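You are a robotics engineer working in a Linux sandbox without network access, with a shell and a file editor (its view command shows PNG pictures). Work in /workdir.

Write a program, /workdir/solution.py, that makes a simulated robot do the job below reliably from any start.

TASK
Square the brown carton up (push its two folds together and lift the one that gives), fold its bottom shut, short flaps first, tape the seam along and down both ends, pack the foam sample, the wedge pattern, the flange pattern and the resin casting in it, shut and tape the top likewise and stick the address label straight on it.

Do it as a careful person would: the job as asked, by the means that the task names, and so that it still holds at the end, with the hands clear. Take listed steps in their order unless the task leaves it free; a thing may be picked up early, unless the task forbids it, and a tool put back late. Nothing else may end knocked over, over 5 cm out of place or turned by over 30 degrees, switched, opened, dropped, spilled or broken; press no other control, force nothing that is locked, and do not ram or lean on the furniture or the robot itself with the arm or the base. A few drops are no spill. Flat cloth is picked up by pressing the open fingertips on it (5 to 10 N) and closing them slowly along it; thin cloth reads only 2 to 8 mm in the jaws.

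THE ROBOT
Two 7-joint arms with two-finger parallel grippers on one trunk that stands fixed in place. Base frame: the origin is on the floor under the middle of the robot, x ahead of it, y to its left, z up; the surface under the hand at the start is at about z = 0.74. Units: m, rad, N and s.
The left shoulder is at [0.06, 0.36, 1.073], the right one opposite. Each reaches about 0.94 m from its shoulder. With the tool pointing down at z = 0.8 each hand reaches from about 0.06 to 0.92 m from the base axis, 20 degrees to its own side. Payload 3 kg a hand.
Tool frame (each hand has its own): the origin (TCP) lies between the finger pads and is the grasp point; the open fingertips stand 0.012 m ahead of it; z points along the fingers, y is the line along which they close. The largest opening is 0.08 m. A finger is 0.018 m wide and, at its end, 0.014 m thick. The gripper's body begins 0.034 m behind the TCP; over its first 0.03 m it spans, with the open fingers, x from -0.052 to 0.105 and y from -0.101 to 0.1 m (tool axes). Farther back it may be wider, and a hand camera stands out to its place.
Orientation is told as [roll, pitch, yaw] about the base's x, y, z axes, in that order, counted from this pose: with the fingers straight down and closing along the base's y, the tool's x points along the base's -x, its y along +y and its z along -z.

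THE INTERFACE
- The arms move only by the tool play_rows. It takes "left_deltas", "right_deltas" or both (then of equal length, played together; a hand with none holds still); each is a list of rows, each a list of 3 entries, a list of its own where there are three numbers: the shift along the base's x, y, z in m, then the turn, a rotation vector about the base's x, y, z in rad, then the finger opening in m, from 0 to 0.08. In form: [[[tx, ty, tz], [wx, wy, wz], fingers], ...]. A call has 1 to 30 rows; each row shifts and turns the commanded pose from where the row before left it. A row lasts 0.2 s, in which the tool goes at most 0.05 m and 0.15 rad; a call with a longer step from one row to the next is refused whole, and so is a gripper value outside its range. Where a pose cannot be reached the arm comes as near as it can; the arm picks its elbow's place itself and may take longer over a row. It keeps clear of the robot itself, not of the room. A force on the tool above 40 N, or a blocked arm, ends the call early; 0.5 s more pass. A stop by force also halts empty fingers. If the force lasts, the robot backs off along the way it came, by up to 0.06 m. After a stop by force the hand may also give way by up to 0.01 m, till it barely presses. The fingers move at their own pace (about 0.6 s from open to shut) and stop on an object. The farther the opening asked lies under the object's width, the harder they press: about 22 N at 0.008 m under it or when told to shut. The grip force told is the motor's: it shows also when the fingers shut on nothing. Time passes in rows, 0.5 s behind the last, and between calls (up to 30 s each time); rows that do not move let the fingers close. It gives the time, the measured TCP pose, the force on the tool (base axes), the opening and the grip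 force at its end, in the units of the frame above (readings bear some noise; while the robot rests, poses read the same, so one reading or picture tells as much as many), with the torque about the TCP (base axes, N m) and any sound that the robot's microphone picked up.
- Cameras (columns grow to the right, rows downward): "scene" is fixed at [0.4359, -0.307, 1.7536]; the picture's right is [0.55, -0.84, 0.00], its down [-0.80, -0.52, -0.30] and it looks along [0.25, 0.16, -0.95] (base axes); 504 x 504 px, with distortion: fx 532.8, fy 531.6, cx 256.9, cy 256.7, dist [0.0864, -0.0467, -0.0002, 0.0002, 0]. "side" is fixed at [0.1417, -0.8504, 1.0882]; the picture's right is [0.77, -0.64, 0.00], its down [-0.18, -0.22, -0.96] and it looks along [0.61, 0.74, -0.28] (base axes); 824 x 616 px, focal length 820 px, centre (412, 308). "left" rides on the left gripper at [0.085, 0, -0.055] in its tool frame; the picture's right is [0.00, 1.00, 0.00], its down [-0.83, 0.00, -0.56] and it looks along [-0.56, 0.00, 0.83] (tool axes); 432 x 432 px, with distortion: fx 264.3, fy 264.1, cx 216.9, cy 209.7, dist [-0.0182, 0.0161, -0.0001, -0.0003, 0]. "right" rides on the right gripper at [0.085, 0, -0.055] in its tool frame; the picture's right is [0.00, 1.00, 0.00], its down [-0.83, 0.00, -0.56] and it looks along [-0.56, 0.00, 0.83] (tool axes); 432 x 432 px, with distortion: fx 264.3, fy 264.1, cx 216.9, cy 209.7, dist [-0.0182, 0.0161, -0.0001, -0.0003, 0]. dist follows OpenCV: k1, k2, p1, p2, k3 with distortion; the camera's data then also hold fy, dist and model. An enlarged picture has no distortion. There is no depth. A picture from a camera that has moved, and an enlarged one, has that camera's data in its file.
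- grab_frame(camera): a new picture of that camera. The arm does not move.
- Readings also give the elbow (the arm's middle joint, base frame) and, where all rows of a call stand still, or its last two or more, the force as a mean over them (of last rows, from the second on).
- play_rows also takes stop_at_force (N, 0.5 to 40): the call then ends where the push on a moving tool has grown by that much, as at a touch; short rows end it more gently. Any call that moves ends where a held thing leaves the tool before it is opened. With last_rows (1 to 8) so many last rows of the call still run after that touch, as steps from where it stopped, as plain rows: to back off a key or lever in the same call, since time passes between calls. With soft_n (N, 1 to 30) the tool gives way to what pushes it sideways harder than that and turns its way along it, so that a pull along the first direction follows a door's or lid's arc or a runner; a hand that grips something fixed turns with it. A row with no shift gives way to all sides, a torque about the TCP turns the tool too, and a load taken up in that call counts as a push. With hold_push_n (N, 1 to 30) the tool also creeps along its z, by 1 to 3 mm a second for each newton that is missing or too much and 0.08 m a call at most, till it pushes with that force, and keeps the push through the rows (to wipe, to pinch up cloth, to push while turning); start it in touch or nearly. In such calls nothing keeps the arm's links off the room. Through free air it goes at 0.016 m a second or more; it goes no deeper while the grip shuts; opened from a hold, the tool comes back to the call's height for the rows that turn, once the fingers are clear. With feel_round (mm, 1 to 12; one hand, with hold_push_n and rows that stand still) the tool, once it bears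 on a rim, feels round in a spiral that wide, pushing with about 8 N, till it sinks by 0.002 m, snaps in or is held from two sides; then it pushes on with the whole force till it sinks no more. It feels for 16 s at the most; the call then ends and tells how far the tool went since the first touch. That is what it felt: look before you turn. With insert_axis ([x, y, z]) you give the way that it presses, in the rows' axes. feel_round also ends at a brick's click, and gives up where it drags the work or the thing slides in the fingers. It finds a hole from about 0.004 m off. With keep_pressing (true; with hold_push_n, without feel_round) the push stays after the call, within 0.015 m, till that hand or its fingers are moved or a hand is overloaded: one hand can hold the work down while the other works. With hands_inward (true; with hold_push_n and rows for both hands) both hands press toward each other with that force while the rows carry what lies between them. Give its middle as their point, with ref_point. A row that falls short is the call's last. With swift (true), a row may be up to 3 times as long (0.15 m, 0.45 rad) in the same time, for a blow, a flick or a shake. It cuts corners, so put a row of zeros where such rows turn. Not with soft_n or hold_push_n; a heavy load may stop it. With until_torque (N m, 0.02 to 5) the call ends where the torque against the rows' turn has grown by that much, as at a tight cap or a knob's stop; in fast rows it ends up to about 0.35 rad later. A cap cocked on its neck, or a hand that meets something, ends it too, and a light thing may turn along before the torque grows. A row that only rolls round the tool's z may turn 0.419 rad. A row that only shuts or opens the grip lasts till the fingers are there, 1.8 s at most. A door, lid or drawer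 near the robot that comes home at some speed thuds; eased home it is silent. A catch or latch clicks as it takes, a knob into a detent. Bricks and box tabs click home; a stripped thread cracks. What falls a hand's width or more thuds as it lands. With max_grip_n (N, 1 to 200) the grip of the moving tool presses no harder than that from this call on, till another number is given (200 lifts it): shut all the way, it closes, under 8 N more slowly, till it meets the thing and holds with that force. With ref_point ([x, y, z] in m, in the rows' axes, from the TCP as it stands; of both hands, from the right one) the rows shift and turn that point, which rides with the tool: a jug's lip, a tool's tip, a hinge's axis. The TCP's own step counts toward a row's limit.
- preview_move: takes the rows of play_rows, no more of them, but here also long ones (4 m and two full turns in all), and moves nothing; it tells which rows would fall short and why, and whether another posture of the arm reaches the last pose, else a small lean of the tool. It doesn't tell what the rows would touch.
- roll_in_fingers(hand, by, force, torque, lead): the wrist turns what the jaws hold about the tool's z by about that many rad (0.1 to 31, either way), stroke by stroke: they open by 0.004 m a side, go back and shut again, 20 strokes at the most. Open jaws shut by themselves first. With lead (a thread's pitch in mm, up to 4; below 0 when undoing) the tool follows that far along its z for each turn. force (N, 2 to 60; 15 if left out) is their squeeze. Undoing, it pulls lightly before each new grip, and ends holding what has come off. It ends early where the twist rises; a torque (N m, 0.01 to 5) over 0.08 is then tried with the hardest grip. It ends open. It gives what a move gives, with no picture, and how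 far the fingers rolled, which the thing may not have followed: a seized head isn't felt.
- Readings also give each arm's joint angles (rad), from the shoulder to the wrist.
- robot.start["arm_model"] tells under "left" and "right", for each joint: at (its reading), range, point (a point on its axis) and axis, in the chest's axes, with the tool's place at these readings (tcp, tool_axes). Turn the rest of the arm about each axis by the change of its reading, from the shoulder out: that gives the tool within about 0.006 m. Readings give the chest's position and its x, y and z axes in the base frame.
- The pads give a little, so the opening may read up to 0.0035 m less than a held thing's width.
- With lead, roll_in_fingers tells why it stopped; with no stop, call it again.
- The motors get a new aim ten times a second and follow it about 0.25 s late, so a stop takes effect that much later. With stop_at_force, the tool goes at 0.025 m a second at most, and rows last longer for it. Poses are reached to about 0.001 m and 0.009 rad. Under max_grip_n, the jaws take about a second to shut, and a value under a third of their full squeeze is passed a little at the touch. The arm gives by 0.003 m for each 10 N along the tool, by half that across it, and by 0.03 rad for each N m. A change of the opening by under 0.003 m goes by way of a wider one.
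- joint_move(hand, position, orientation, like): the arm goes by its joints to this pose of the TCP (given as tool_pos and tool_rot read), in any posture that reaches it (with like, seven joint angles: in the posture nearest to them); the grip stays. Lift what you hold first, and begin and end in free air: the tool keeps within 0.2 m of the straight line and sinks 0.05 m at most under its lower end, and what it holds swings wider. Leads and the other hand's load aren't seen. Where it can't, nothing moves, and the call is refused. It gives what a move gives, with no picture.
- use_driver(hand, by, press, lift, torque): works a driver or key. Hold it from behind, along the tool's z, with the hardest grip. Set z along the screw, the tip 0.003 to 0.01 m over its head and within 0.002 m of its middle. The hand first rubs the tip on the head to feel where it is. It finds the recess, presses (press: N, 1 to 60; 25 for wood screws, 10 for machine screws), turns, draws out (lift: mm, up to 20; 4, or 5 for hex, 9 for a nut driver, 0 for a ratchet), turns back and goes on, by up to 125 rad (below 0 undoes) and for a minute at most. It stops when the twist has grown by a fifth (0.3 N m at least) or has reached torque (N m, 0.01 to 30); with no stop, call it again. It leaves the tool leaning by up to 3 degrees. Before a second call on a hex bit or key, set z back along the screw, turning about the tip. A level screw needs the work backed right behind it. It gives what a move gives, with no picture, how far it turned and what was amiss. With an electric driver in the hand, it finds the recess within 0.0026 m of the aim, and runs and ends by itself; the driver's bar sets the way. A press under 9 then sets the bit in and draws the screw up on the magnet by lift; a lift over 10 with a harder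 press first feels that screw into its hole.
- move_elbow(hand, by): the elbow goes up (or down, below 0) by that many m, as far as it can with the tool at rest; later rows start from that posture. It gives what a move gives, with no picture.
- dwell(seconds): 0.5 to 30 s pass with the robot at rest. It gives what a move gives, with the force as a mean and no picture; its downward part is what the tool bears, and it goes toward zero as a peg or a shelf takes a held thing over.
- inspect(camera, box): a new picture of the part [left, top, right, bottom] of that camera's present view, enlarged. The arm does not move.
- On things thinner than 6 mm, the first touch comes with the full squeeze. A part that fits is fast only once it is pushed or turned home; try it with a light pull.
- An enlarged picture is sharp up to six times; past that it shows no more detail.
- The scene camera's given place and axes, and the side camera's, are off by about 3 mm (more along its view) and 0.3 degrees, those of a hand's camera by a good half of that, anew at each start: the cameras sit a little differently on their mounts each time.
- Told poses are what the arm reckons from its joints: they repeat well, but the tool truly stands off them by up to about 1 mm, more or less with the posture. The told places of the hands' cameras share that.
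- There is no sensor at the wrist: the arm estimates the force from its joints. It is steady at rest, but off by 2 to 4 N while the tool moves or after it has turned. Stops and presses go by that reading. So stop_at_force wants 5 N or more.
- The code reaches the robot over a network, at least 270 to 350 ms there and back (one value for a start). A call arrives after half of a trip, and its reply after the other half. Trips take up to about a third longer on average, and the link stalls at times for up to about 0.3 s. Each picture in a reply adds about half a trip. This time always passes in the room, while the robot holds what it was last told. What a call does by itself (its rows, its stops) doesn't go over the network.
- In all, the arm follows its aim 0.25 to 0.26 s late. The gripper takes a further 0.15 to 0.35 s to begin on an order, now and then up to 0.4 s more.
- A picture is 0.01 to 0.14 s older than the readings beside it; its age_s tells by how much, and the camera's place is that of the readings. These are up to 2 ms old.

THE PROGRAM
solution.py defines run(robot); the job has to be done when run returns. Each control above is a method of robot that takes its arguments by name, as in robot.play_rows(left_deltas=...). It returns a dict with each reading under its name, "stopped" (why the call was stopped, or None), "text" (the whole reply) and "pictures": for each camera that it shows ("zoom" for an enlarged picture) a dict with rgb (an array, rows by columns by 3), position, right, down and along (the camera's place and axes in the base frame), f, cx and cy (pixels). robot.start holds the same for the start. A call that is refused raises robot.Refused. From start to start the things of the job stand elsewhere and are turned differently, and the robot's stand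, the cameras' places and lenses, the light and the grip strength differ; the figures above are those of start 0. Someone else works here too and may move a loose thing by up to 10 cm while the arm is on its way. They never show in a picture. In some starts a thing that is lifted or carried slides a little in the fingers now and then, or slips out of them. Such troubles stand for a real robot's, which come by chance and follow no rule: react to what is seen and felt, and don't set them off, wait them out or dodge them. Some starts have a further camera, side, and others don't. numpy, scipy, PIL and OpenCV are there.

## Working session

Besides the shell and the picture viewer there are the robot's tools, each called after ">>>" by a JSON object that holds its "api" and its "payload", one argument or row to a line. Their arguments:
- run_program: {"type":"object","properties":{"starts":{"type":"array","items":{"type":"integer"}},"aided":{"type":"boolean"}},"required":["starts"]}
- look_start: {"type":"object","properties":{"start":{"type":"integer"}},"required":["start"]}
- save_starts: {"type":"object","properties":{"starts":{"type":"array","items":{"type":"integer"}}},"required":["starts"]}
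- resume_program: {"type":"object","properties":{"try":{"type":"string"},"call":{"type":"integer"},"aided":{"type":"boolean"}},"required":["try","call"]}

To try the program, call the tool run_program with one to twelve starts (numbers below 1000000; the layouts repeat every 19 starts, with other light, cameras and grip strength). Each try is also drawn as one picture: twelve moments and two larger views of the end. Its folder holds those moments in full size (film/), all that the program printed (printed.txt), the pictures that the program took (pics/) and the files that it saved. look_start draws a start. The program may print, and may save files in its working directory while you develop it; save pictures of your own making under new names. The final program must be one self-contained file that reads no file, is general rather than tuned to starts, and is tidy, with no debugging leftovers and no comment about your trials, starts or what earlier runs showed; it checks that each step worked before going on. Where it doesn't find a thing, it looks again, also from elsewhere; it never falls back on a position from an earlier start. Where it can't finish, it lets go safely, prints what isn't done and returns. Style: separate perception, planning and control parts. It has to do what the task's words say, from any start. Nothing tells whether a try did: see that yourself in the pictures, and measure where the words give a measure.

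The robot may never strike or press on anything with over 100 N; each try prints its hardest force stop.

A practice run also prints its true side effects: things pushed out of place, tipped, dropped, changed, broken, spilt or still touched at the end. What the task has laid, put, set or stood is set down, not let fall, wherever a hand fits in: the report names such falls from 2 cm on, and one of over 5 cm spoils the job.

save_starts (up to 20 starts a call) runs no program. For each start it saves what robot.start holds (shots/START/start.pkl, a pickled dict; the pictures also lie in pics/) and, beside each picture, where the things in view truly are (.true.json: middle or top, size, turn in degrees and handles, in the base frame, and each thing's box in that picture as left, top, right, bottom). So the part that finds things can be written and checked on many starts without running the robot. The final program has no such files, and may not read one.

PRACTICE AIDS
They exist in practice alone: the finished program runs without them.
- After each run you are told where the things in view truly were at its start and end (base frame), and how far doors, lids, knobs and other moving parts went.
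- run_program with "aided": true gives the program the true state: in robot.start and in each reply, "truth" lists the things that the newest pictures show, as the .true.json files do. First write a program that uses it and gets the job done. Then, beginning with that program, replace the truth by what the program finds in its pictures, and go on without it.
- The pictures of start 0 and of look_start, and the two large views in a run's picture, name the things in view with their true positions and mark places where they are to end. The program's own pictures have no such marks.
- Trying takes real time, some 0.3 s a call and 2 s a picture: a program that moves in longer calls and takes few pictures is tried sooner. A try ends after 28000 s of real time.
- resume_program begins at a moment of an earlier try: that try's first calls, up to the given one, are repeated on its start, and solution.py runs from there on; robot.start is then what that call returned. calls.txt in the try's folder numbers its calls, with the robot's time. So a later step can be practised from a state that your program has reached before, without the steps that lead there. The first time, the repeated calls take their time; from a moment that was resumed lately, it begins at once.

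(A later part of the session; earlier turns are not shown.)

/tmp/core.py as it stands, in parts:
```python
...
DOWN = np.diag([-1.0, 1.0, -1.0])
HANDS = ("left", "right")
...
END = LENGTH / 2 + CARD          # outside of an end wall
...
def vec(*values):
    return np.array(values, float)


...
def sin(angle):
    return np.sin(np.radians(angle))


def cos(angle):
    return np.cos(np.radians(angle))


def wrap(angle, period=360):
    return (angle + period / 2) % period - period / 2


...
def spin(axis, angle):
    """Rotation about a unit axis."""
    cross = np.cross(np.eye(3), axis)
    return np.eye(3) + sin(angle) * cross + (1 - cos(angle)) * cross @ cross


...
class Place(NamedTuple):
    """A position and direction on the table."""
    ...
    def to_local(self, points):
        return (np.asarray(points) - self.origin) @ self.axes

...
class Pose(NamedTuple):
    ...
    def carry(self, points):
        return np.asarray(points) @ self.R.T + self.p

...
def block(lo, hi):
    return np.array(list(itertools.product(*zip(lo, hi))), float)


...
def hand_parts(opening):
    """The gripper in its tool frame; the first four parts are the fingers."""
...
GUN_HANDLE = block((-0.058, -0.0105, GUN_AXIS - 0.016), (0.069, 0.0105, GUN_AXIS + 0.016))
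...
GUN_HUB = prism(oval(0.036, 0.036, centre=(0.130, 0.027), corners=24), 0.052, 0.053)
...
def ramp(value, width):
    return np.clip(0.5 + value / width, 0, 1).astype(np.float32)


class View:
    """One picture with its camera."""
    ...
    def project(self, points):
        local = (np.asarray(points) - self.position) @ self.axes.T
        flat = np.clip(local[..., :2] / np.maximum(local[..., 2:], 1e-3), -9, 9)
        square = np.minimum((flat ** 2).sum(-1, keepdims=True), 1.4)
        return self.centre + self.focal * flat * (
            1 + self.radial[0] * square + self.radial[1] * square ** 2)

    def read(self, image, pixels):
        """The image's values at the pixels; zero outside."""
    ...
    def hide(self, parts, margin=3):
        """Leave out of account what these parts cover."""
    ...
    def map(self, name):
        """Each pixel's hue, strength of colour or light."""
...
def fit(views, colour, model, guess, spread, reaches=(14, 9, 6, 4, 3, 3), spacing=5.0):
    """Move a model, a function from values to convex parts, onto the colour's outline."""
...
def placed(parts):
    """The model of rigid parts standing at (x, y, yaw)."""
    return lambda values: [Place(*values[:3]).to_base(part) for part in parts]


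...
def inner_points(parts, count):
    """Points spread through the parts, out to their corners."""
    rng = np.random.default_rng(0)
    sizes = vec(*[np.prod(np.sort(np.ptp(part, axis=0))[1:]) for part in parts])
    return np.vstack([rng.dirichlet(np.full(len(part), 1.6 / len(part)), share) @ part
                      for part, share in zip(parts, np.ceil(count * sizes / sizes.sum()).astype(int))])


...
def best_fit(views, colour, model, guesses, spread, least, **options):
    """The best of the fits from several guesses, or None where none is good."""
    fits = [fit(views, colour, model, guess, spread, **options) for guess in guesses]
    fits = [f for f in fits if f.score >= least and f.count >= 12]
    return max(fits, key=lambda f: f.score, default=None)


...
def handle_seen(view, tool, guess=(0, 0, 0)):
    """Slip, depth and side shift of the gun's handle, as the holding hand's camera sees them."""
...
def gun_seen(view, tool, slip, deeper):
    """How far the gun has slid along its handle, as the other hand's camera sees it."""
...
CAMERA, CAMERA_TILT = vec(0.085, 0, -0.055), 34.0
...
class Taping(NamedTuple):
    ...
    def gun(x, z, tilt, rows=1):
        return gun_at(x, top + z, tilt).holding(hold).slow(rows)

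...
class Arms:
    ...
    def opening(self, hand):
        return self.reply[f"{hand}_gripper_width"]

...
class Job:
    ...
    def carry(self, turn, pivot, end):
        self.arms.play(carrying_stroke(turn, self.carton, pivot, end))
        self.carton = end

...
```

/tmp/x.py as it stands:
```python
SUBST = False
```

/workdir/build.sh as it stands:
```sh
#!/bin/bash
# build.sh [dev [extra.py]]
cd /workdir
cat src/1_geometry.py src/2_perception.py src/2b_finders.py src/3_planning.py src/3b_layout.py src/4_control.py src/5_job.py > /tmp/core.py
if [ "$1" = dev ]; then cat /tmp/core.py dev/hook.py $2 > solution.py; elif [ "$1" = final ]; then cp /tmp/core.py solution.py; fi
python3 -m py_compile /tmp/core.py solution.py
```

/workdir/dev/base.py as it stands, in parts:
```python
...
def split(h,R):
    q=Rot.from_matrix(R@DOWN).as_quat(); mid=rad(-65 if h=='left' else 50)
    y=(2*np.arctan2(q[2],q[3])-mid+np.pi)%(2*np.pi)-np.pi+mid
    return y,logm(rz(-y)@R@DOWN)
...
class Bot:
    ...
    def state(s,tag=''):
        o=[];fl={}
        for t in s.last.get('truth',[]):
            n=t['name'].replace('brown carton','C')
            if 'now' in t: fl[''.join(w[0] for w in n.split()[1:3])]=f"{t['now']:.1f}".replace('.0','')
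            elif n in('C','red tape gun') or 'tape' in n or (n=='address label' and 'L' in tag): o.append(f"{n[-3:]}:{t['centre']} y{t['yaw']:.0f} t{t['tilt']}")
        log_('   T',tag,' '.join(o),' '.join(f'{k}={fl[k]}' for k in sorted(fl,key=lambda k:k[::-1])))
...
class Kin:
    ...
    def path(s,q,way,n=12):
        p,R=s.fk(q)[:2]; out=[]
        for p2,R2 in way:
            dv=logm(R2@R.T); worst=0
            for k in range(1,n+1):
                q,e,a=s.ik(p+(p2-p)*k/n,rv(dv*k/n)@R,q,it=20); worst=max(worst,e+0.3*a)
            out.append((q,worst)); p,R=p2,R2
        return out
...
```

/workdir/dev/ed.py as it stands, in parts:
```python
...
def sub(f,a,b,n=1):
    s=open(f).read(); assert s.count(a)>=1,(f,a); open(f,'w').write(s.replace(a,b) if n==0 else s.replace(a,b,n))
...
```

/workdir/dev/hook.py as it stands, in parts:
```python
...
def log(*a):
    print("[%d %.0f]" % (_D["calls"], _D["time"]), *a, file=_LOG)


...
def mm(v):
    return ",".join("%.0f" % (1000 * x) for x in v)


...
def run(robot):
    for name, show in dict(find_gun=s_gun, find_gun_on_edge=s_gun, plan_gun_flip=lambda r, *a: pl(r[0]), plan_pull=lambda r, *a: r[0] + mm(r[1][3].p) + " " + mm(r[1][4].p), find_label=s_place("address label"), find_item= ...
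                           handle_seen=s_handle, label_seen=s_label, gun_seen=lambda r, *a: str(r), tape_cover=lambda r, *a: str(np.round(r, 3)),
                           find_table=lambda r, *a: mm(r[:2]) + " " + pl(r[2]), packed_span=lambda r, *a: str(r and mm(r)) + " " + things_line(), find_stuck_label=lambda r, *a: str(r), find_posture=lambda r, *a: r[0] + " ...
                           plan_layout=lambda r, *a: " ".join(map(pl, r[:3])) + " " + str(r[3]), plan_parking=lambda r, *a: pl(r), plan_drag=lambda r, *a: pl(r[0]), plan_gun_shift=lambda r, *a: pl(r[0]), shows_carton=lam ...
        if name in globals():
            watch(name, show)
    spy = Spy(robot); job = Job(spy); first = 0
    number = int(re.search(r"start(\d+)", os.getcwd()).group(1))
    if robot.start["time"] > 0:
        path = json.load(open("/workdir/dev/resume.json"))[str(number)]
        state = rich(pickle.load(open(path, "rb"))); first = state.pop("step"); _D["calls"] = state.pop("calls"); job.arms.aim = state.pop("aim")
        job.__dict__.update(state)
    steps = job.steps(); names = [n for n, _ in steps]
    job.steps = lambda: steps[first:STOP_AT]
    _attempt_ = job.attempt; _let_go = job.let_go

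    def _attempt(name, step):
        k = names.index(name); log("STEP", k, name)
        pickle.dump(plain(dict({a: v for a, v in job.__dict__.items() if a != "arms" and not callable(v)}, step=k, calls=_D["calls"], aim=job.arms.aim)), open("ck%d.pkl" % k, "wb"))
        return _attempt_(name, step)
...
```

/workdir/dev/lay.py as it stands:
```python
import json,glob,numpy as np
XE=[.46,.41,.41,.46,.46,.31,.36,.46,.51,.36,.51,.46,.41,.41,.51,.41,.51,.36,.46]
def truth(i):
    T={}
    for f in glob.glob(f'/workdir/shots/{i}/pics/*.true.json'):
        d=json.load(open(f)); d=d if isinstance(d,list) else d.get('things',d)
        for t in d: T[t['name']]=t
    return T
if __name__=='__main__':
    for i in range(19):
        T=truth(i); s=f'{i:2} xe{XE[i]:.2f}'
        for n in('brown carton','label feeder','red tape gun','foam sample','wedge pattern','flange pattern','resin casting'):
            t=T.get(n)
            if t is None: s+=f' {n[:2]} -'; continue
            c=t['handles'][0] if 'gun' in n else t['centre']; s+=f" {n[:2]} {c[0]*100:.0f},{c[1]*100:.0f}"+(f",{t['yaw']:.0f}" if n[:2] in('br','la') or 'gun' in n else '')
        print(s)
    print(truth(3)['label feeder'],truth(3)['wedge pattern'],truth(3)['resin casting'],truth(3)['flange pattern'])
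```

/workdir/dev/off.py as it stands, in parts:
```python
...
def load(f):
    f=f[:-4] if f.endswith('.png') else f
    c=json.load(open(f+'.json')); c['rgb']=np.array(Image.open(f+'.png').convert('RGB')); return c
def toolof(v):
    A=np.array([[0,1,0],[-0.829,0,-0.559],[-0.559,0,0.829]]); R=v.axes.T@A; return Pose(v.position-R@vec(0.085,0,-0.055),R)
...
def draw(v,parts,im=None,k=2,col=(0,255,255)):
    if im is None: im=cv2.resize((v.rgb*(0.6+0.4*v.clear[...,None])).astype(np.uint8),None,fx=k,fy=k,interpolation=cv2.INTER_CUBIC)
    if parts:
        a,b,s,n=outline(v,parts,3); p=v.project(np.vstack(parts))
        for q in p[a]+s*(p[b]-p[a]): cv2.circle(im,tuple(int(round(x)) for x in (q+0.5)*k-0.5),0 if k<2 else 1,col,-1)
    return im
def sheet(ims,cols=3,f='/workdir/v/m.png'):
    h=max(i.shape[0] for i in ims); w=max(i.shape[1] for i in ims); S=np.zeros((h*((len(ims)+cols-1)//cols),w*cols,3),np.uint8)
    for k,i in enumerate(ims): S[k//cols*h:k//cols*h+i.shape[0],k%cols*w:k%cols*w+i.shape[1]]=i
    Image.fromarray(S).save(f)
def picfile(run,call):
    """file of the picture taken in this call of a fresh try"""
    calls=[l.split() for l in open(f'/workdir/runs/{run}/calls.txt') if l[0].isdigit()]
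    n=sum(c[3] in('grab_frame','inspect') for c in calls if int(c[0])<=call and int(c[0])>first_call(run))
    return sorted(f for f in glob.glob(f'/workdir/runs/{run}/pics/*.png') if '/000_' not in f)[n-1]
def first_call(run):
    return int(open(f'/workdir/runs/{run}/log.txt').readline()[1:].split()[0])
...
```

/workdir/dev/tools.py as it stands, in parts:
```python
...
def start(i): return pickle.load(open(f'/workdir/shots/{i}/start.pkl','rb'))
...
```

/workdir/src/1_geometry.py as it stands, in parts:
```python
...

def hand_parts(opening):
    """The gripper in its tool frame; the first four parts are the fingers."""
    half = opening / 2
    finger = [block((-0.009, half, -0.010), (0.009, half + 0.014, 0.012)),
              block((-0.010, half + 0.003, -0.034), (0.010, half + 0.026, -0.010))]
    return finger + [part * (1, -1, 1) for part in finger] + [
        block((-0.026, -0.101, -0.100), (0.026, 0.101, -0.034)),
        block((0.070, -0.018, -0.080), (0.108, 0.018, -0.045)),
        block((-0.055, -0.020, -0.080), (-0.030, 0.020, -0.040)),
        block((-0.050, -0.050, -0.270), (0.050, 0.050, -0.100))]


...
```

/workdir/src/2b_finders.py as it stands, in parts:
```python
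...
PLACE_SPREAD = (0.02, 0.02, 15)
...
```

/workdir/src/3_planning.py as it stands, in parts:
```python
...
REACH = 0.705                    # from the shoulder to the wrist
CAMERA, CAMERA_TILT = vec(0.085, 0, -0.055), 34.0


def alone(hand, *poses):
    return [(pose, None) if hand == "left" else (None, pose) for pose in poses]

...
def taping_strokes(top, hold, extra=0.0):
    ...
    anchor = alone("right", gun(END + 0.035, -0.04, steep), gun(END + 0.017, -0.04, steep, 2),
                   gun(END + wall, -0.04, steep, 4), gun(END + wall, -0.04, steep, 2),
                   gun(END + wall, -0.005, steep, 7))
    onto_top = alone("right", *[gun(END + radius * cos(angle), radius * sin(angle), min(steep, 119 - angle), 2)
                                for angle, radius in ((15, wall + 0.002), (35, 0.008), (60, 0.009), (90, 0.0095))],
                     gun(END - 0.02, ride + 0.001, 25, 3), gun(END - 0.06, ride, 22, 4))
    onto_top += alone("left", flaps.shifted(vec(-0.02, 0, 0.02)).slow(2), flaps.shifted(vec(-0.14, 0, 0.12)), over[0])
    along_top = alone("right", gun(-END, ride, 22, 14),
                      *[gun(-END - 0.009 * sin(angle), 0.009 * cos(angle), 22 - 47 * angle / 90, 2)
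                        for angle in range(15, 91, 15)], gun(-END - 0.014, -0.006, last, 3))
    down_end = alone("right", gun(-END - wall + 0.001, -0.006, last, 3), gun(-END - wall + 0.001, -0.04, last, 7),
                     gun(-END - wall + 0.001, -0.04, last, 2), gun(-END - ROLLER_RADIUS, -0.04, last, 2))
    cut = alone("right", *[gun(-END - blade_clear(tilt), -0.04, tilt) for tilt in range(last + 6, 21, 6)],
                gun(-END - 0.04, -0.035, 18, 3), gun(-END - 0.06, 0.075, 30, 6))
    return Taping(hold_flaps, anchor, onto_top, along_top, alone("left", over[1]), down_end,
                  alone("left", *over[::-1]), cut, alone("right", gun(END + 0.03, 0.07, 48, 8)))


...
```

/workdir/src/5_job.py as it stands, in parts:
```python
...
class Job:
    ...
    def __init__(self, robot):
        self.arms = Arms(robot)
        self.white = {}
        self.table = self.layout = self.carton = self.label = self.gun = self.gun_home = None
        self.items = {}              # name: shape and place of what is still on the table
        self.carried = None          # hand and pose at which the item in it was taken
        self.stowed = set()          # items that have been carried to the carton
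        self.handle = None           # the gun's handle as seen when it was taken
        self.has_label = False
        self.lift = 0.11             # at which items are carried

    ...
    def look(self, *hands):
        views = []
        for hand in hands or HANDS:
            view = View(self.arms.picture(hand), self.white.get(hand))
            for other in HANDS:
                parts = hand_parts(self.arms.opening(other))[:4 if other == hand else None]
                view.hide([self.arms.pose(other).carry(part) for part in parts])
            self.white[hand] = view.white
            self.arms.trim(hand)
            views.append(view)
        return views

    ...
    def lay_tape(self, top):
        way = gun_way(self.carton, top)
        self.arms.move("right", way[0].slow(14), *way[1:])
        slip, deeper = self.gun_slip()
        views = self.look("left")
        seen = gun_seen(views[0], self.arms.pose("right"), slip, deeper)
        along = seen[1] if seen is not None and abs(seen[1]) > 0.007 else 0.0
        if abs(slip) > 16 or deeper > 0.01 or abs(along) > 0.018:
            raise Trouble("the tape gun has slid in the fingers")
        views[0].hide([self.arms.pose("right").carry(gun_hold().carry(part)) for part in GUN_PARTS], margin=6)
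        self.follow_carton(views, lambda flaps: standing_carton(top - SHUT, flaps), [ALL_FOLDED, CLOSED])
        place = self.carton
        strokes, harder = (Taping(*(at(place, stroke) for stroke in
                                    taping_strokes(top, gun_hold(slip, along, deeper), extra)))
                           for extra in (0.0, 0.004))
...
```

```bash
cd /workdir && cat > /tmp/f4.py <<'E'
exec(open('/workdir/dev/off.py').read())
import os
S=pickle.load(open('/tmp/shifts.pkl','rb'))
def hv(f,n,use,op=0.08):
    h='left' if 'left' in f else 'right'
    v=View(load(f)); P=toolof(v)
    if use: v.position=v.position+P.R@S[n,h]
    v.hide([P.carry(p) for p in hand_parts(op)[:4]]); return v,P
R=[];H=[]
for d in sorted(glob.glob('/workdir/runs/055_*')+glob.glob('/workdir/runs/054_*')+glob.glob('/workdir/runs/053_*')):
    run=os.path.basename(d); n=int(d.split('start')[1])
    if first_call(run)>0 or (n,'left') not in S: continue
    white={h:View(load(sorted(glob.glob(f'{d}/pics/*_{h}.png'))[1])).white for h in HANDS}
    for l in open(d+'/log.txt'):
        if 'HANDLE_SEEN' in l: last=l
        if 'GUN_SEEN' in l and 'handle at' in last and 'None' not in l:
            c=int(l.split()[0][1:]); t=vec(*map(float,last.split('handle at')[1].split()[0].split(','))); ts=float(last.split('true slip')[1].split()[0]); r=[]; hs=[]
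            for use in (0,1):
                vr,P=hv(picfile(run,c-1),n,use,0.022); vl,_=hv(picfile(run,c),n,use); vr.white=white['right']; vl.white=white['left']
                vl.hide([P.carry(p) for p in hand_parts(0.022)])
                g=gun_seen(vl,P,0,0); r.append(np.nan if g is None else g[1]*1000-(58-t[0]))
                h=handle_seen(vr,P); hs.append([np.nan]*3 if h is None else [h[0]-ts,h[1]*1000-t[2],h[2]*1000-t[1]])
            R.append((n,58-t[0],*r)); H.append(hs)
R=np.array(R); print(len(R),np.nanmean(R[:,1:],0),np.nanstd(R[:,1:],0),np.nanmax(np.abs(R[:,1:]),0),np.isnan(R).sum(0))
print(np.nanmean(H,0),np.nanstd(H,0))
print(R[np.abs(R[:,1])>3.5])
E
python3 /tmp/f4.py
```

```text
40 [0.1   0.098 0.095] [1.841 1.927 1.727] [5.    3.841 5.537] [0 0 0 0]
[[ 0.016  2.853 -1.279]
 [-0.067  2.744 -0.42 ]] [[0.754 1.181 1.118]
 [0.707 0.59  0.642]]
[[40.     4.    -0.891 -1.576]
 [40.     5.    -1.491 -2.132]
 [40.     4.    -0.999 -1.506]]
```

```bash
cd /workdir && grep -n "def handle_at" -A8 src/2b_finders.py; grep -A4 "FIND_GUN " runs/055_start44/log.txt | cut -c1-120 | sed -n 7,12p; cat > /tmp/f5.py <<'E'
exec(open('/workdir/dev/off.py').read())
import os
S=pickle.load(open('/tmp/shifts.pkl','rb'))
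def hv(f,n,use,op=0.08,white=None):
    h='left' if 'left' in f else 'right'
    v=View(load(f),white); P=toolof(v)
    if use: v.position=v.position+P.R@S[n,h]
    v.hide([P.carry(p) for p in hand_parts(op)[:4]]); return v
R=[];ims=[]
for d in sorted(glob.glob('/workdir/runs/055_*')+glob.glob('/workdir/runs/054_*')+glob.glob('/workdir/runs/053_*')):
    run=os.path.basename(d); n=int(d.split('start')[1])
    if first_call(run)>0 or (n,'left') not in S: continue
    white={h:View(load(sorted(glob.glob(f'{d}/pics/*_{h}.png'))[1])).white for h in HANDS}
    L=open(d+'/log.txt').read().splitlines()
    for l,l2 in zip(L,L[1:]):
        w=l.split()
        if 'FIND_GUN ' in l and w[4][0]=='d' and 'side 1' in l and 'tape/take_gun ' in l2:
            c=int(l2.split()[0][1:])+1
            p=vec(*map(float,w[3].split(','))); e=vec(*map(float,w[4][1:].split(','))); t=p-e; T=Place(t[0]/1000,t[1]/1000,t[2]); G=Place(p[0]/1000,p[1]/1000,p[2])
            r=[]
            for cc in (c-2,c):
                v=hv(picfile(run,cc),n,1,white=white['right'])
                f=fit([v],'red',placed([GUN_HANDLE,GUN_HUB]),G,PLACE_SPREAD,spacing=3.0); q=Place(*f.values)
                r+=[*(T.to_local(q.origin)[:2]*1000),wrap(q.yaw-T.yaw),f.score]
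            R.append(r)
            if len(R)%12==1: ims.append(draw(v,placed([GUN_HANDLE,GUN_HUB])(f.values),k=1))
R=np.array(R); print(len(R),R.mean(0),R.std(0),np.abs(R).max(0),R.min(0),sep='\n'); sheet(ims,4)
E
python3 /tmp/f5.py
```

```text
118:def handle_at(views, gun):
119-    """From -1 to 1, whether the views show the gun's handle at this place."""
120-    return evidence(views, "red", gun.to_base(inner_points([GUN_HANDLE], 60))).mean()
121-
122-
123-def find_gun(views, area, sides=(1,)):
124-    """The gun, known by its red handle and hub.  Its state is 1, or -1 where it lies with its plate up."""
125-    finds = []
126-    for side in sides:
[110 282] FIND_GUN 482,-671,10.4 d-0.0,-1.7,0.4 side 1 1.84 cpu0.2
[111 284]   tape/take_gun 4  r519,-664,849 F-0,-3,2 w80 q-0.4,0.4,-0.2,2.2,0.1,0.6,-0.8
[113 289]   tape/take_gun 12  r540,-660,769 F1,-1,-0 w22 q-0.4,0.6,-0.1,2.1,0.1,0.4,-0.8
[114 289] HANDLE_SEEN 0.3 2,-2 true slip -0.3 handle at 59,-1,-0 cpu0.0
[115 292]   tape/take_gun 7  r539,-660,869 F1,-2,-6 w22 q-0.4,0.4,-0.2,2.2,0.1,0.6,-0.8
--
42
[ 0.255 -0.054  0.139  0.887  1.366 -0.099  0.176  0.939]
[1.26  0.886 0.293 0.05  1.367 0.818 0.283 0.037]
[2.605 1.7   0.823 0.959 4.361 1.812 0.962 0.983]
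[-2.434 -1.622 -0.342  0.801 -0.832 -1.812 -0.352  0.843]
```

```bash
cd /workdir && cat > /tmp/f6.py <<'E'
exec(open('/workdir/dev/off.py').read())
for f in sorted(glob.glob('/workdir/shots/*/start.pkl'))[:6]:
    s=pickle.load(open(f,'rb'))
    for h in HANDS:
        R=Rotation.from_euler('xyz',s[h+'_tool_rot']).as_matrix()@DOWN; p=s['pictures'][h]
        print(f.split('/')[-2],h,(np.array(p['position'])-s[h+'_tool_pos'])@R*1000,np.array(p['along'])@R,np.array(p['right'])@R,p['f'])
E
python3 /tmp/f6.py; cat dev/ed.py; grep -n "def hand_skin" -B1 -A8 src/3b_layout.py
```

```text
0 left [ 85.792   0.1   -54.272] [-0.561 -0.     0.828] [0.001 1.    0.001] 264.3
0 right [ 85.009  -0.8   -54.53 ] [-0.562 -0.     0.827] [-0.001  1.    -0.   ] 264.3
1 left [ 84.9  -0.4 -54.5] [-0.563  0.001  0.826] [-0.001  1.    -0.002] 264.3
1 right [ 84.8   0.7 -55.2] [-0.562  0.001  0.827] [-0.001  1.    -0.002] 264.3
10 left [ 85.7  -0.6 -54.6] [-0.564  0.     0.826] [-0.001  1.    -0.001] 264.3
10 right [ 84.3  -0.5 -54.7] [-0.564  0.001  0.826] [ 0.     1.    -0.001] 264.3
11 left [ 85.4   0.6 -54.8] [-0.563 -0.001  0.826] [-0.001  1.     0.   ] 264.3
11 right [ 86.609  -0.327 -54.127] [-0.564 -0.002  0.826] [-0.003  1.     0.   ] 264.3
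12 left [ 84.3   0.6 -54.7] [-0.562  0.001  0.827] [0.001 1.    0.   ] 264.3
12 right [ 85.6   0.7 -55. ] [-0.562  0.001  0.827] [ 0.     1.    -0.001] 264.3
13 left [ 85.5  -0.6 -54.3] [-0.562 -0.     0.827] [-0.001  1.     0.   ] 264.3
13 right [ 84.5   0.2 -54.9] [-0.563  0.     0.826] [-0.001  1.    -0.001] 264.3
G='/workdir/src/1_geometry.py'; V='/workdir/src/2_perception.py'; F='/workdir/src/2b_finders.py'; P='/workdir/src/3_planning.py'; L='/workdir/src/3b_layout.py'; C='/workdir/src/4_control.py'; J='/workdir/src/5_job.py'; H='/workdir/dev/hook.py'
def sub(f,a,b,n=1):
    s=open(f).read(); assert s.count(a)>=1,(f,a); open(f,'w').write(s.replace(a,b) if n==0 else s.replace(a,b,n))
def span(f,a,b,new):
    """replace from the start of a to the start of b (b None = end of file)"""
    s=open(f).read(); i=s.index(a); j=len(s) if b is None else s.index(b,i+1); open(f,'w').write(s[:i]+new+s[j:])
18-@functools.lru_cache(maxsize=None)
19:def hand_skin(opening=0.05):
20-    return skin(hand_parts(opening))
21-
22-
23-def underside(*clouds):
24-    """The lowest point over each square centimetre."""
25-    points = np.vstack(clouds)
26-    points = points[np.argsort(points[:, 2])]
27-    cells = np.round(points[:, :2] / 0.01).astype(int) @ (1000, 1)
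```

```bash
cd /workdir && python3 - <<'E'
exec(open('dev/ed.py').read())
sub(P,"CAMERA, CAMERA_TILT = vec(0.085, 0, -0.055), 34.0\n","")
sub(G,'''def hand_parts(opening):''','''CAMERA, CAMERA_TILT = vec(0.085, 0, -0.055), 34.0
OPEN_PAD = block((-0.009, 0.04, -0.0046), (0.009, 0.0492, 0.0101))     # the dark end of a finger


def hand_parts(opening):''')
sub(F,'''def handle_at(views, gun):''','''def camera_shift(view):
    """How far a hand's camera sits off its given place, along its own axes, judged by the open fingers."""
    axes = np.array([Y, -X, Z]) @ spin(Y, CAMERA_TILT)
    pads = [(OPEN_PAD * (1, side, 1) - CAMERA) @ axes.T for side in (1, -1)]

    def model(shift):
        return [view.position + (pad - shift) @ view.axes for pad in pads]

    light = view.map("light")
    level = np.median(view.read(light, view.project(inner_points(model(0), 60))))
    view.maps["pad"] = ramp(1.9 * level - light, level)
    guesses = np.vstack([np.zeros(3), np.eye(3), -np.eye(3)]) * 0.002
    best = best_fit([view], "pad", model, guesses, (0.003,) * 3, 0.45, reaches=(6, 4, 3, 2, 1.5, 1.5), spacing=1.5)
    return best and best.values


def handle_at(views, gun):''')
sub(J,'''            for other in HANDS:
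                parts = hand_parts(''','''            if self.mount.get(hand) is None and self.arms.opening(hand) > 0.078:
                self.mount[hand] = camera_shift(view)
            if self.mount.get(hand) is not None:
                view.position += self.mount[hand] @ view.axes
            for other in HANDS:
                parts = hand_parts(''')
sub(J,"        self.white = {}\n        self.table","        self.white, self.mount = {}, {}   # each camera's colour of the table, and its shift\n        self.table")
sub(J,"        self.white = {}\n        views","        self.white, self.mount = {}, {}\n        views")
sub(P,'''*[gun(-END - 0.009 * sin(angle), 0.009 * cos(angle), 22 - 47 * angle / 90, 2)
                        for angle in range(15, 91, 15)], gun(-END - 0.014, -0.006, last, 3))''','''*[gun(-END - radius * sin(angle), radius * cos(angle), 22 - 47 * angle / 90, 2)
                        for angle, radius in zip(range(15, 91, 15), (0.009, 0.011, 0.013, 0.014, 0.015, 0.016))],
                      gun(-END - 0.018, -0.006, last, 3))''')
sub(P,"gun(-END - wall + 0.001, -0.006, last, 3)","gun(-END - wall + 0.001, -0.006, last, 4)")
sub(J,"abs(seen[1]) > 0.007","abs(seen[1]) > 0.005")
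sub(H,"handle_seen=s_handle,","camera_shift=lambda r, *a: str(r if r is None else mm(r * 10)), handle_seen=s_handle,")
sub(H,"        job.__dict__.update(state)","        job.__dict__.update(state); job.mount = state.get('mount', {})")
E
./build.sh dev /tmp/x.py; cat > /tmp/f7.py <<'E'
exec(open('/workdir/dev/off.py').read())
S=pickle.load(open('/tmp/shifts.pkl','rb')); E=[]
for n,h,d in pickle.load(open('/tmp/runs.pkl','rb')):
    v=View(load(sorted(glob.glob(f'{d}/pics/*_{h}.png'))[1])); t0=time.process_time(); s=camera_shift(v)
    E.append(((s@v.axes)@toolof(v).R-S[n,h])*1000)
print(np.mean(E,0),np.abs(E).max(0),time.process_time()-t0)
E
python3 /tmp/f7.py; cat /tmp/dry.sh; bash /tmp/dry.sh 2>&1 | tail -30
```

```text
[-0.1    0.01   0.032] [0.226 0.087 0.208] 0.04068941999999964
cd /workdir; (python3 dev/fake.py n 0 1 2 3 4 5 6 7 8 9 > /tmp/a.txt 2>&1 &  python3 dev/fake.py n 10 11 12 13 14 15 16 17 18 > /tmp/b.txt 2>&1; wait)
cat /tmp/a.txt /tmp/b.txt | grep -v "All done" | sed -e 's/np.float64//g' -e 's/calls.*cpu/cpu/' -e "s/[' ]\+/ /g" -e 's/make_room/mr/g' -e 's/turn_upright/tu/g' -e 's/park\/pick//g' -e 's/ pattern//g' -e 's/feeder/F/g' -e 's/0\.\([0-9]\{3\}\)/\1/g' | cut -c1-320
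0 t699 cpu 11 S 560,-210,-92 M 555,-165,-97 True W 580,-120,-107 L 575,-285,-100 {} { parked : lll }
1 t677 cpu 10 S 510,-195,-99 M 560,-180,-97 True W 580,-120,-107 L 580,-120,-107 { F:mrl : 008} { parked : ll }
2 t710 cpu 15 S 530,-240,-92 M 505,-285,-97 True W 565,-135,-107 L 530,-300,-100 { F:mrl : 009} { parked : lll }
3 t669 cpu 15 S 605,-240,-92 M 560,-210,-97 False W 580,-120,-107 L 575,-150,-100 { F:mrl : 005} { parked : lll , grasp foam samplemr/ : (001)}
4 t657 cpu 13 S 605,-240,-92 M 575,-210,-97 False W 580,-120,-107 L 575,-150,-100 {} { parked : ll }
5 t709 cpu 13 S 560,-270,-92 M 485,-285,-97 True W 565,-120,-107 L 545,-180,-100 { F:stand_upl : 009, F:packl : 0.01} { parked : lll }
6 t702 cpu 17 S 500,-240,-92 M 500,-180,-97 True W 565,-105,-107 L 560,-180,-100 {} { parked : lll }
7 t648 cpu 15 S 605,-240,-92 M 575,-210,-97 False W 580,-120,-107 L 580,-120,-107 {} { parked : ll }
8 t653 cpu 13 S 610,-240,-92 M 605,-210,-97 False W 605,-120,-107 L 605,-120,-107 {} { parked : ll }
9 t710 cpu 19 S 515,-240,-92 M 500,-270,-97 True W 565,-120,-107 L 560,-165,-100 {} { parked : lll , grasp foam samplemr/ : None}
 pull foam sample left [-0.08 0. 0. ] 016
10 t660 cpu 8 S 610,-240,-92 M 605,-210,-97 False W 605,-120,-107 L 605,-120,-107 { F:mrr : 008} { parked : lr }
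11 t697 cpu 16 S 605,-240,-92 M 575,-210,-97 False W 580,-120,-107 L 560,-255,-100 {} { parked : lll }
12 t721 cpu 12 S 605,-225,-92 M 545,-210,-97 True W 580,-120,-107 L 530,-225,-100 { F:mrl : 007} { parked : ll }
13 t691 cpu 16 S 575,-270,-92 M 515,-240,-97 True W 565,-120,-107 L 565,-120,-107 {} { parked : lll }
14 t691 cpu 12 S 610,-240,-92 M 605,-210,-97 False W 605,-120,-107 L 610,-150,-100 { F:mrr : 008} { parked : lrl , grasp wedgemr/ : (0.0)}
15 t727 cpu 24 S 605,-225,-99 M 560,-210,-97 True W 580,-120,-107 L 580,-120,-107 { F:mrl : 009} { parked : lllrl }
16 t676 cpu 9 S 610,-240,-92 M 605,-210,-97 False W 605,-120,-107 L 610,-180,-100 {} { parked : lll }
17 t686 cpu 11 S 545,-240,-92 M 485,-225,-97 True W 565,-135,-107 L 545,-225,-100 {} { parked : ll }
18 t661 cpu 12 S 560,-195,-99 M 560,-210,-97 True W 580,-120,-107 L 580,-120,-107 {} { parked : l }
```

>>> {"api": "run_program", "payload": {
  "starts": [67,73,71,65,59,61,74,60,66,62,63,70],
  "aided": true
}}

```text
start 67: the program ran to its end; ended at 754 s after 279 calls; force stops 0; side effects: none; picture: runs/058_start67/film.png
truly, at the start (base frame, m): brown carton middle [0.693, -0.219, 0.742], turned -98.0 degrees; foam sample middle [0.825, -0.072, 0.755], turned 148.0 degrees; brown carton inside top [0.651, -0.213, 0.823], turned -98.0 degrees; wedge pattern middle [0.658, 0.228, 0.753], turned 134.0 degrees; flange pattern middle [0.791, 0.065, 0.755], turned 145.0 degrees; resin casting middle [0.632, -0.018, 0.757], turned 147.0 degrees; address label middle [0.885, 0.073, 0.815], turned -94.0 degrees; brown carton front bottom flap middle [0.605, -0.207, 0.742], turned to 0.0 degrees (shut 90.0, open 0.0); brown carton back bottom flap middle [0.582, -0.365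, 0.751], turned to 0.0 degrees (shut 90.0, open 0.0); brown carton left bottom flap middle [0.613, -0.177, 0.748], turned to 0.0 degrees (shut 90.0, open 0.0); brown carton right bottom flap middle [0.581, -0.395, 0.745], turned to -0.0 degrees (shut 90.0, open 0.0); brown carton back wall middle [0.669, -0.378, 0.751], turned to 178.0 degrees (shut 90.0, open 0.0); brown carton left wall middle [0.697, -0.19, 0.748], turned to 2.0 degrees (shut 90.0, open 0.0); brown carton front top flap middle [0.781, -0.232, 0.742], turned to 0.0 degrees (shut 90.0, open 0.0); brown carton left top flap middle [0.781, -0.202, 0.748], turned to 0.0 degrees (shut 90.0, open 0.0); brown carton back top flap middle [0.757, -0.391, 0.751], turned to 0.0 degrees (shut 90.0, open 0.0)
truly, at the end (base frame, m): brown carton middle [0.693, -0.147, 0.79], turned -106.0 degrees; foam sample middle [0.626, -0.044, 0.762], turned -16.0 degrees; brown carton inside top [0.615, -0.125, 0.748], turned -106.0 degrees; wedge pattern middle [0.593, -0.195, 0.76], turned 18.0 degrees; flange pattern middle [0.59, -0.148, 0.762], turned 130.0 degrees; resin casting middle [0.605, -0.1, 0.763], turned -15.0 degrees; address label middle [0.581, -0.092, 0.84], turned 165.0 degrees; brown carton right top flap middle [0.595, -0.194, 0.834], turned to 89.9 degrees (shut 90.0, open 0.0); brown carton left top flap middle [0.634, -0.058, 0.834], turned to 89.9 degrees (shut 90.0, open 0.0); brown carton back top flap middle [0.575, -0.116, 0.838], turned to 90.2 degrees (shut 90.0, open 0.0); brown carton right wall middle [0.584, -0.234, 0.79], turned to 89.3 degrees (shut 90.0, open 0.0); brown carton left wall middle [0.645, -0.018, 0.79], turned to 89.3 degrees (shut 90.0, open 0.0); brown carton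 front top flap middle [0.654, -0.136, 0.838], turned to 90.2 degrees (shut 90.0, open 0.0); brown carton back wall middle [0.535, -0.105, 0.79], turned to 90.7 degrees (shut 90.0, open 0.0); brown carton right bottom flap middle [0.595, -0.194, 0.745], turned to 89.7 degrees (shut 90.0, open 0.0); brown carton left bottom flap middle [0.634, -0.058, 0.745], turned to 89.7 degrees (shut 90.0, open 0.0)
truly, parts that move: brown carton front bottom flap turns from 90 (shut) to 0 (open) degrees: 0 at the start, 0 to 90.3 on the way, 90 at the end; brown carton back bottom flap turns from 90 (shut) to 0 (open) degrees: 0 at the start, -0.8 to 90.3 on the way, 90 at the end; brown carton left bottom flap turns from 90 (shut) to 0 (open) degrees: 0 at the start, 0 to 115.9 on the way, 89.7 at the end; brown carton right bottom flap turns from 90 (shut) to 0 (open) degrees: -0 at the start, -0 to 117.9 on the way, 89.7 at the end; brown carton back wall turns from 90 (shut) to 0 (open) degrees: 178 at the start, 89.7 to 178 on the way, 90.7 at the end; brown carton left wall turns from 90 (shut) to 0 (open) degrees: 2 at the start, 2 to 90.3 on the way, 89.3 at the end; brown carton front top flap turns from 90 (shut) to 0 (open) degrees: 0 at the start, -36.5 to 90.3 on the way, 90.2 at the end; brown carton left top flap turns from 90 (shut) to 0 (open) degrees: 0 at the start, -0.9 to 108.2 on the way, 89.9 at the end
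All done.

start 73: the program ran to its end; ended at 856 s after 320 calls; force stops 0; side effects: none; picture: runs/058_start73/film.png
truly, at the start (base frame, m): foam sample middle [0.665, -0.002, 0.755], turned 83.0 degrees; brown carton inside top [0.651, -0.26, 0.823], turned -101.0 degrees; wedge pattern middle [0.541, 0.074, 0.753], turned 79.0 degrees; flange pattern middle [0.729, 0.21, 0.755], turned 138.0 degrees; resin casting middle [0.575, -0.079, 0.757], turned 80.0 degrees; address label middle [0.873, 0.079, 0.815], turned -65.0 degrees; brown carton back bottom flap middle [0.575, -0.408, 0.751], turned to 0.0 degrees (shut 90.0, open 0.0); brown carton right bottom flap middle [0.573, -0.438, 0.745], turned to -0.0 degrees (shut 90.0, open 0.0); brown carton front bottom flap middle [0.605, -0.251, 0.742], turned to 0.0 degrees (shut 90.0, open 0.0); brown carton left bottom flap middle [0.615, -0.222, 0.748], turned to 0.0 degrees (shut 90.0, open 0.0); brown carton back wall middle [0.662, -0.425, 0.751], turned to 178.0 degrees (shut 90.0, open 0.0); brown carton right wall middle [0.656, -0.455, 0.745], turned to 2.0 degrees (shut 90.0, open 0.0); brown carton left wall middle [0.698, -0.239, 0.748], turned to 2.0 degrees (shut 90.0, open 0.0); brown carton back top flap middle [0.749, -0.442, 0.751], turned to 0.0 degrees (shut 90.0, open 0.0)
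truly, at the end (base frame, m): brown carton middle [0.692, -0.194, 0.79], turned -101.0 degrees; resin casting middle [0.599, -0.153, 0.763], turned -10.0 degrees; address label middle [0.576, -0.146, 0.84], turned 170.0 degrees; brown carton right top flap middle [0.597, -0.249, 0.834], turned to 89.9 degrees (shut 90.0, open 0.0); brown carton left top flap middle [0.626, -0.109, 0.834], turned to 89.9 degrees (shut 90.0, open 0.0); brown carton back top flap middle [0.571, -0.172, 0.838], turned to 90.2 degrees (shut 90.0, open 0.0); brown carton right wall middle [0.589, -0.289, 0.79], turned to 89.0 degrees (shut 90.0, open 0.0); brown carton left wall middle [0.633, -0.069, 0.79], turned to 89.0 degrees (shut 90.0, open 0.0); brown carton front top flap middle [0.652, -0.186, 0.838], turned to 90.2 degrees (shut 90.0, open 0.0); brown carton back wall middle [0.531, -0.164, 0.79], turned to 91.0 degrees (shut 90.0, open 0.0); brown carton right bottom flap middle [0.597, -0.249, 0.745], turned to 89.7 degrees (shut 90.0, open 0.0); brown carton back bottom flap middle [0.571, -0.172, 0.742], turned to 90.0 degrees (shut 90.0, open 0.0); brown carton front bottom flap middle [0.652, -0.186, 0.742], turned to 90.0 degrees (shut 90.0, open 0.0)
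truly, parts that move: brown carton back bottom flap turns from 90 (shut) to 0 (open) degrees: 0 at the start, -0.4 to 90.3 on the way, 90 at the end; brown carton right bottom flap turns from 90 (shut) to 0 (open) degrees: -0 at the start, -0 to 115.8 on the way, 89.7 at the end; brown carton front bottom flap turns from 90 (shut) to 0 (open) degrees: 0 at the start, 0 to 90.3 on the way, 90 at the end; brown carton left bottom flap turns from 90 (shut) to 0 (open) degrees: 0 at the start, 0 to 119.9 on the way, 89.7 at the end; brown carton back wall turns from 90 (shut) to 0 (open) degrees: 178 at the start, 89.8 to 178 on the way, 91 at the end; brown carton right wall turns from 90 (shut) to 0 (open) degrees: 2 at the start, 2 to 90.2 on the way, 89 at the end; brown carton left wall turns from 90 (shut) to 0 (open) degrees: 2 at the start, 2 to 90.2 on the way, 89 at the end; brown carton back top flap turns from 90 (shut) to 0 (open) degrees: 0 at the start, -51.5 to 90.3 on the way, 90.2 at the end
Could not tape the bottom: the tape is not on all the way
All done.

start 71: the program ran to its end; ended at 898 s after 335 calls; force stops 0; side effects: none; picture: runs/058_start71/film.png
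truly, at the start (base frame, m): brown carton middle [0.7, -0.22, 0.742], turned -90.0 degrees; foam sample middle [0.7, 0.036, 0.755], turned -180.0 degrees; brown carton inside top [0.658, -0.22, 0.823], turned -90.0 degrees; wedge pattern middle [0.571, -0.074, 0.753], turned -175.0 degrees; flange pattern middle [0.815, -0.07, 0.755], turned -59.0 degrees; resin casting middle [0.661, 0.17, 0.757], turned 141.0 degrees; address label middle [0.855, 0.04, 0.815], turned -90.0 degrees; brown carton left bottom flap middle [0.615, -0.19, 0.748], turned to 0.0 degrees (shut 90.0, open 0.0); brown carton front bottom flap middle [0.611, -0.22, 0.742], turned to 0.0 degrees (shut 90.0, open 0.0); brown carton back bottom flap middle [0.611, -0.38, 0.751], turned to 0.0 degrees (shut 90.0, open 0.0); brown carton right bottom flap middle [0.615, -0.41, 0.745], turned to -0.0 degrees (shut 90.0, open 0.0); brown carton left wall middle [0.7, -0.19, 0.748], turned to 2.0 degrees (shut 90.0, open 0.0); brown carton back wall middle [0.7, -0.38, 0.751], turned to 178.0 degrees (shut 90.0, open 0.0); brown carton right wall middle [0.7, -0.41, 0.745], turned to 2.0 degrees (shut 90.0, open 0.0); brown carton left top flap middle [0.785, -0.19, 0.748], turned to 0.0 degrees (shut 90.0, open 0.0); brown carton front top flap middle [0.789, -0.22, 0.742], turned to 0.0 degrees (shut 90.0, open 0.0)
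truly, at the end (base frame, m): brown carton middle [0.692, -0.164, 0.79], turned -101.0 degrees; foam sample middle [0.613, -0.068, 0.762], turned 169.0 degrees; address label middle [0.578, -0.119, 0.84], turned 171.0 degrees; brown carton right top flap middle [0.598, -0.22, 0.834], turned to 89.9 degrees (shut 90.0, open 0.0); brown carton left top flap middle [0.625, -0.08, 0.834], turned to 89.9 degrees (shut 90.0, open 0.0); brown carton back top flap middle [0.571, -0.143, 0.838], turned to 90.2 degrees (shut 90.0, open 0.0); brown carton right wall middle [0.59, -0.26, 0.79], turned to 89.2 degrees (shut 90.0, open 0.0); brown carton left wall middle [0.632, -0.04, 0.79], turned to 89.2 degrees (shut 90.0, open 0.0); brown carton front top flap middle [0.652, -0.157, 0.838], turned to 90.2 degrees (shut 90.0, open 0.0); brown carton back wall middle [0.531, -0.135, 0.79], turned to 90.8 degrees (shut 90.0, open 0.0); brown carton left bottom flap middle [0.625, -0.08, 0.745], turned to 89.7 degrees (shut 90.0, open 0.0)
truly, parts that move: brown carton left bottom flap turns from 90 (shut) to 0 (open) degrees: 0 at the start, 0 to 120.8 on the way, 89.7 at the end; brown carton front bottom flap turns from 90 (shut) to 0 (open) degrees: 0 at the start, -1.5 to 90.3 on the way, 90 at the end; brown carton back bottom flap turns from 90 (shut) to 0 (open) degrees: 0 at the start, -1.5 to 90.3 on the way, 90 at the end; brown carton right bottom flap turns from 90 (shut) to 0 (open) degrees: -0 at the start, -0 to 113.5 on the way, 89.7 at the end; brown carton left wall turns from 90 (shut) to 0 (open) degrees: 2 at the start, 2 to 91.3 on the way, 89.2 at the end; brown carton back wall turns from 90 (shut) to 0 (open) degrees: 178 at the start, 88.7 to 178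 on the way, 90.8 at the end; brown carton right wall turns from 90 (shut) to 0 (open) degrees: 2 at the start, 2 to 91.3 on the way, 89.2 at the end; brown carton left top flap turns from 90 (shut) to 0 (open) degrees: 0 at the start, -0.1 to 110 on the way, 89.9 at the end
Could not tape the bottom: stopped in row 1 (right hand): the held thing left the tool; the commanded pose is now the measured one
Could not pack the resin casting: stopped in row 15 (left hand): the held thing left the tool; the commanded pose is now the measured one
Could not pack the resin casting: there was no room to take it
All done.

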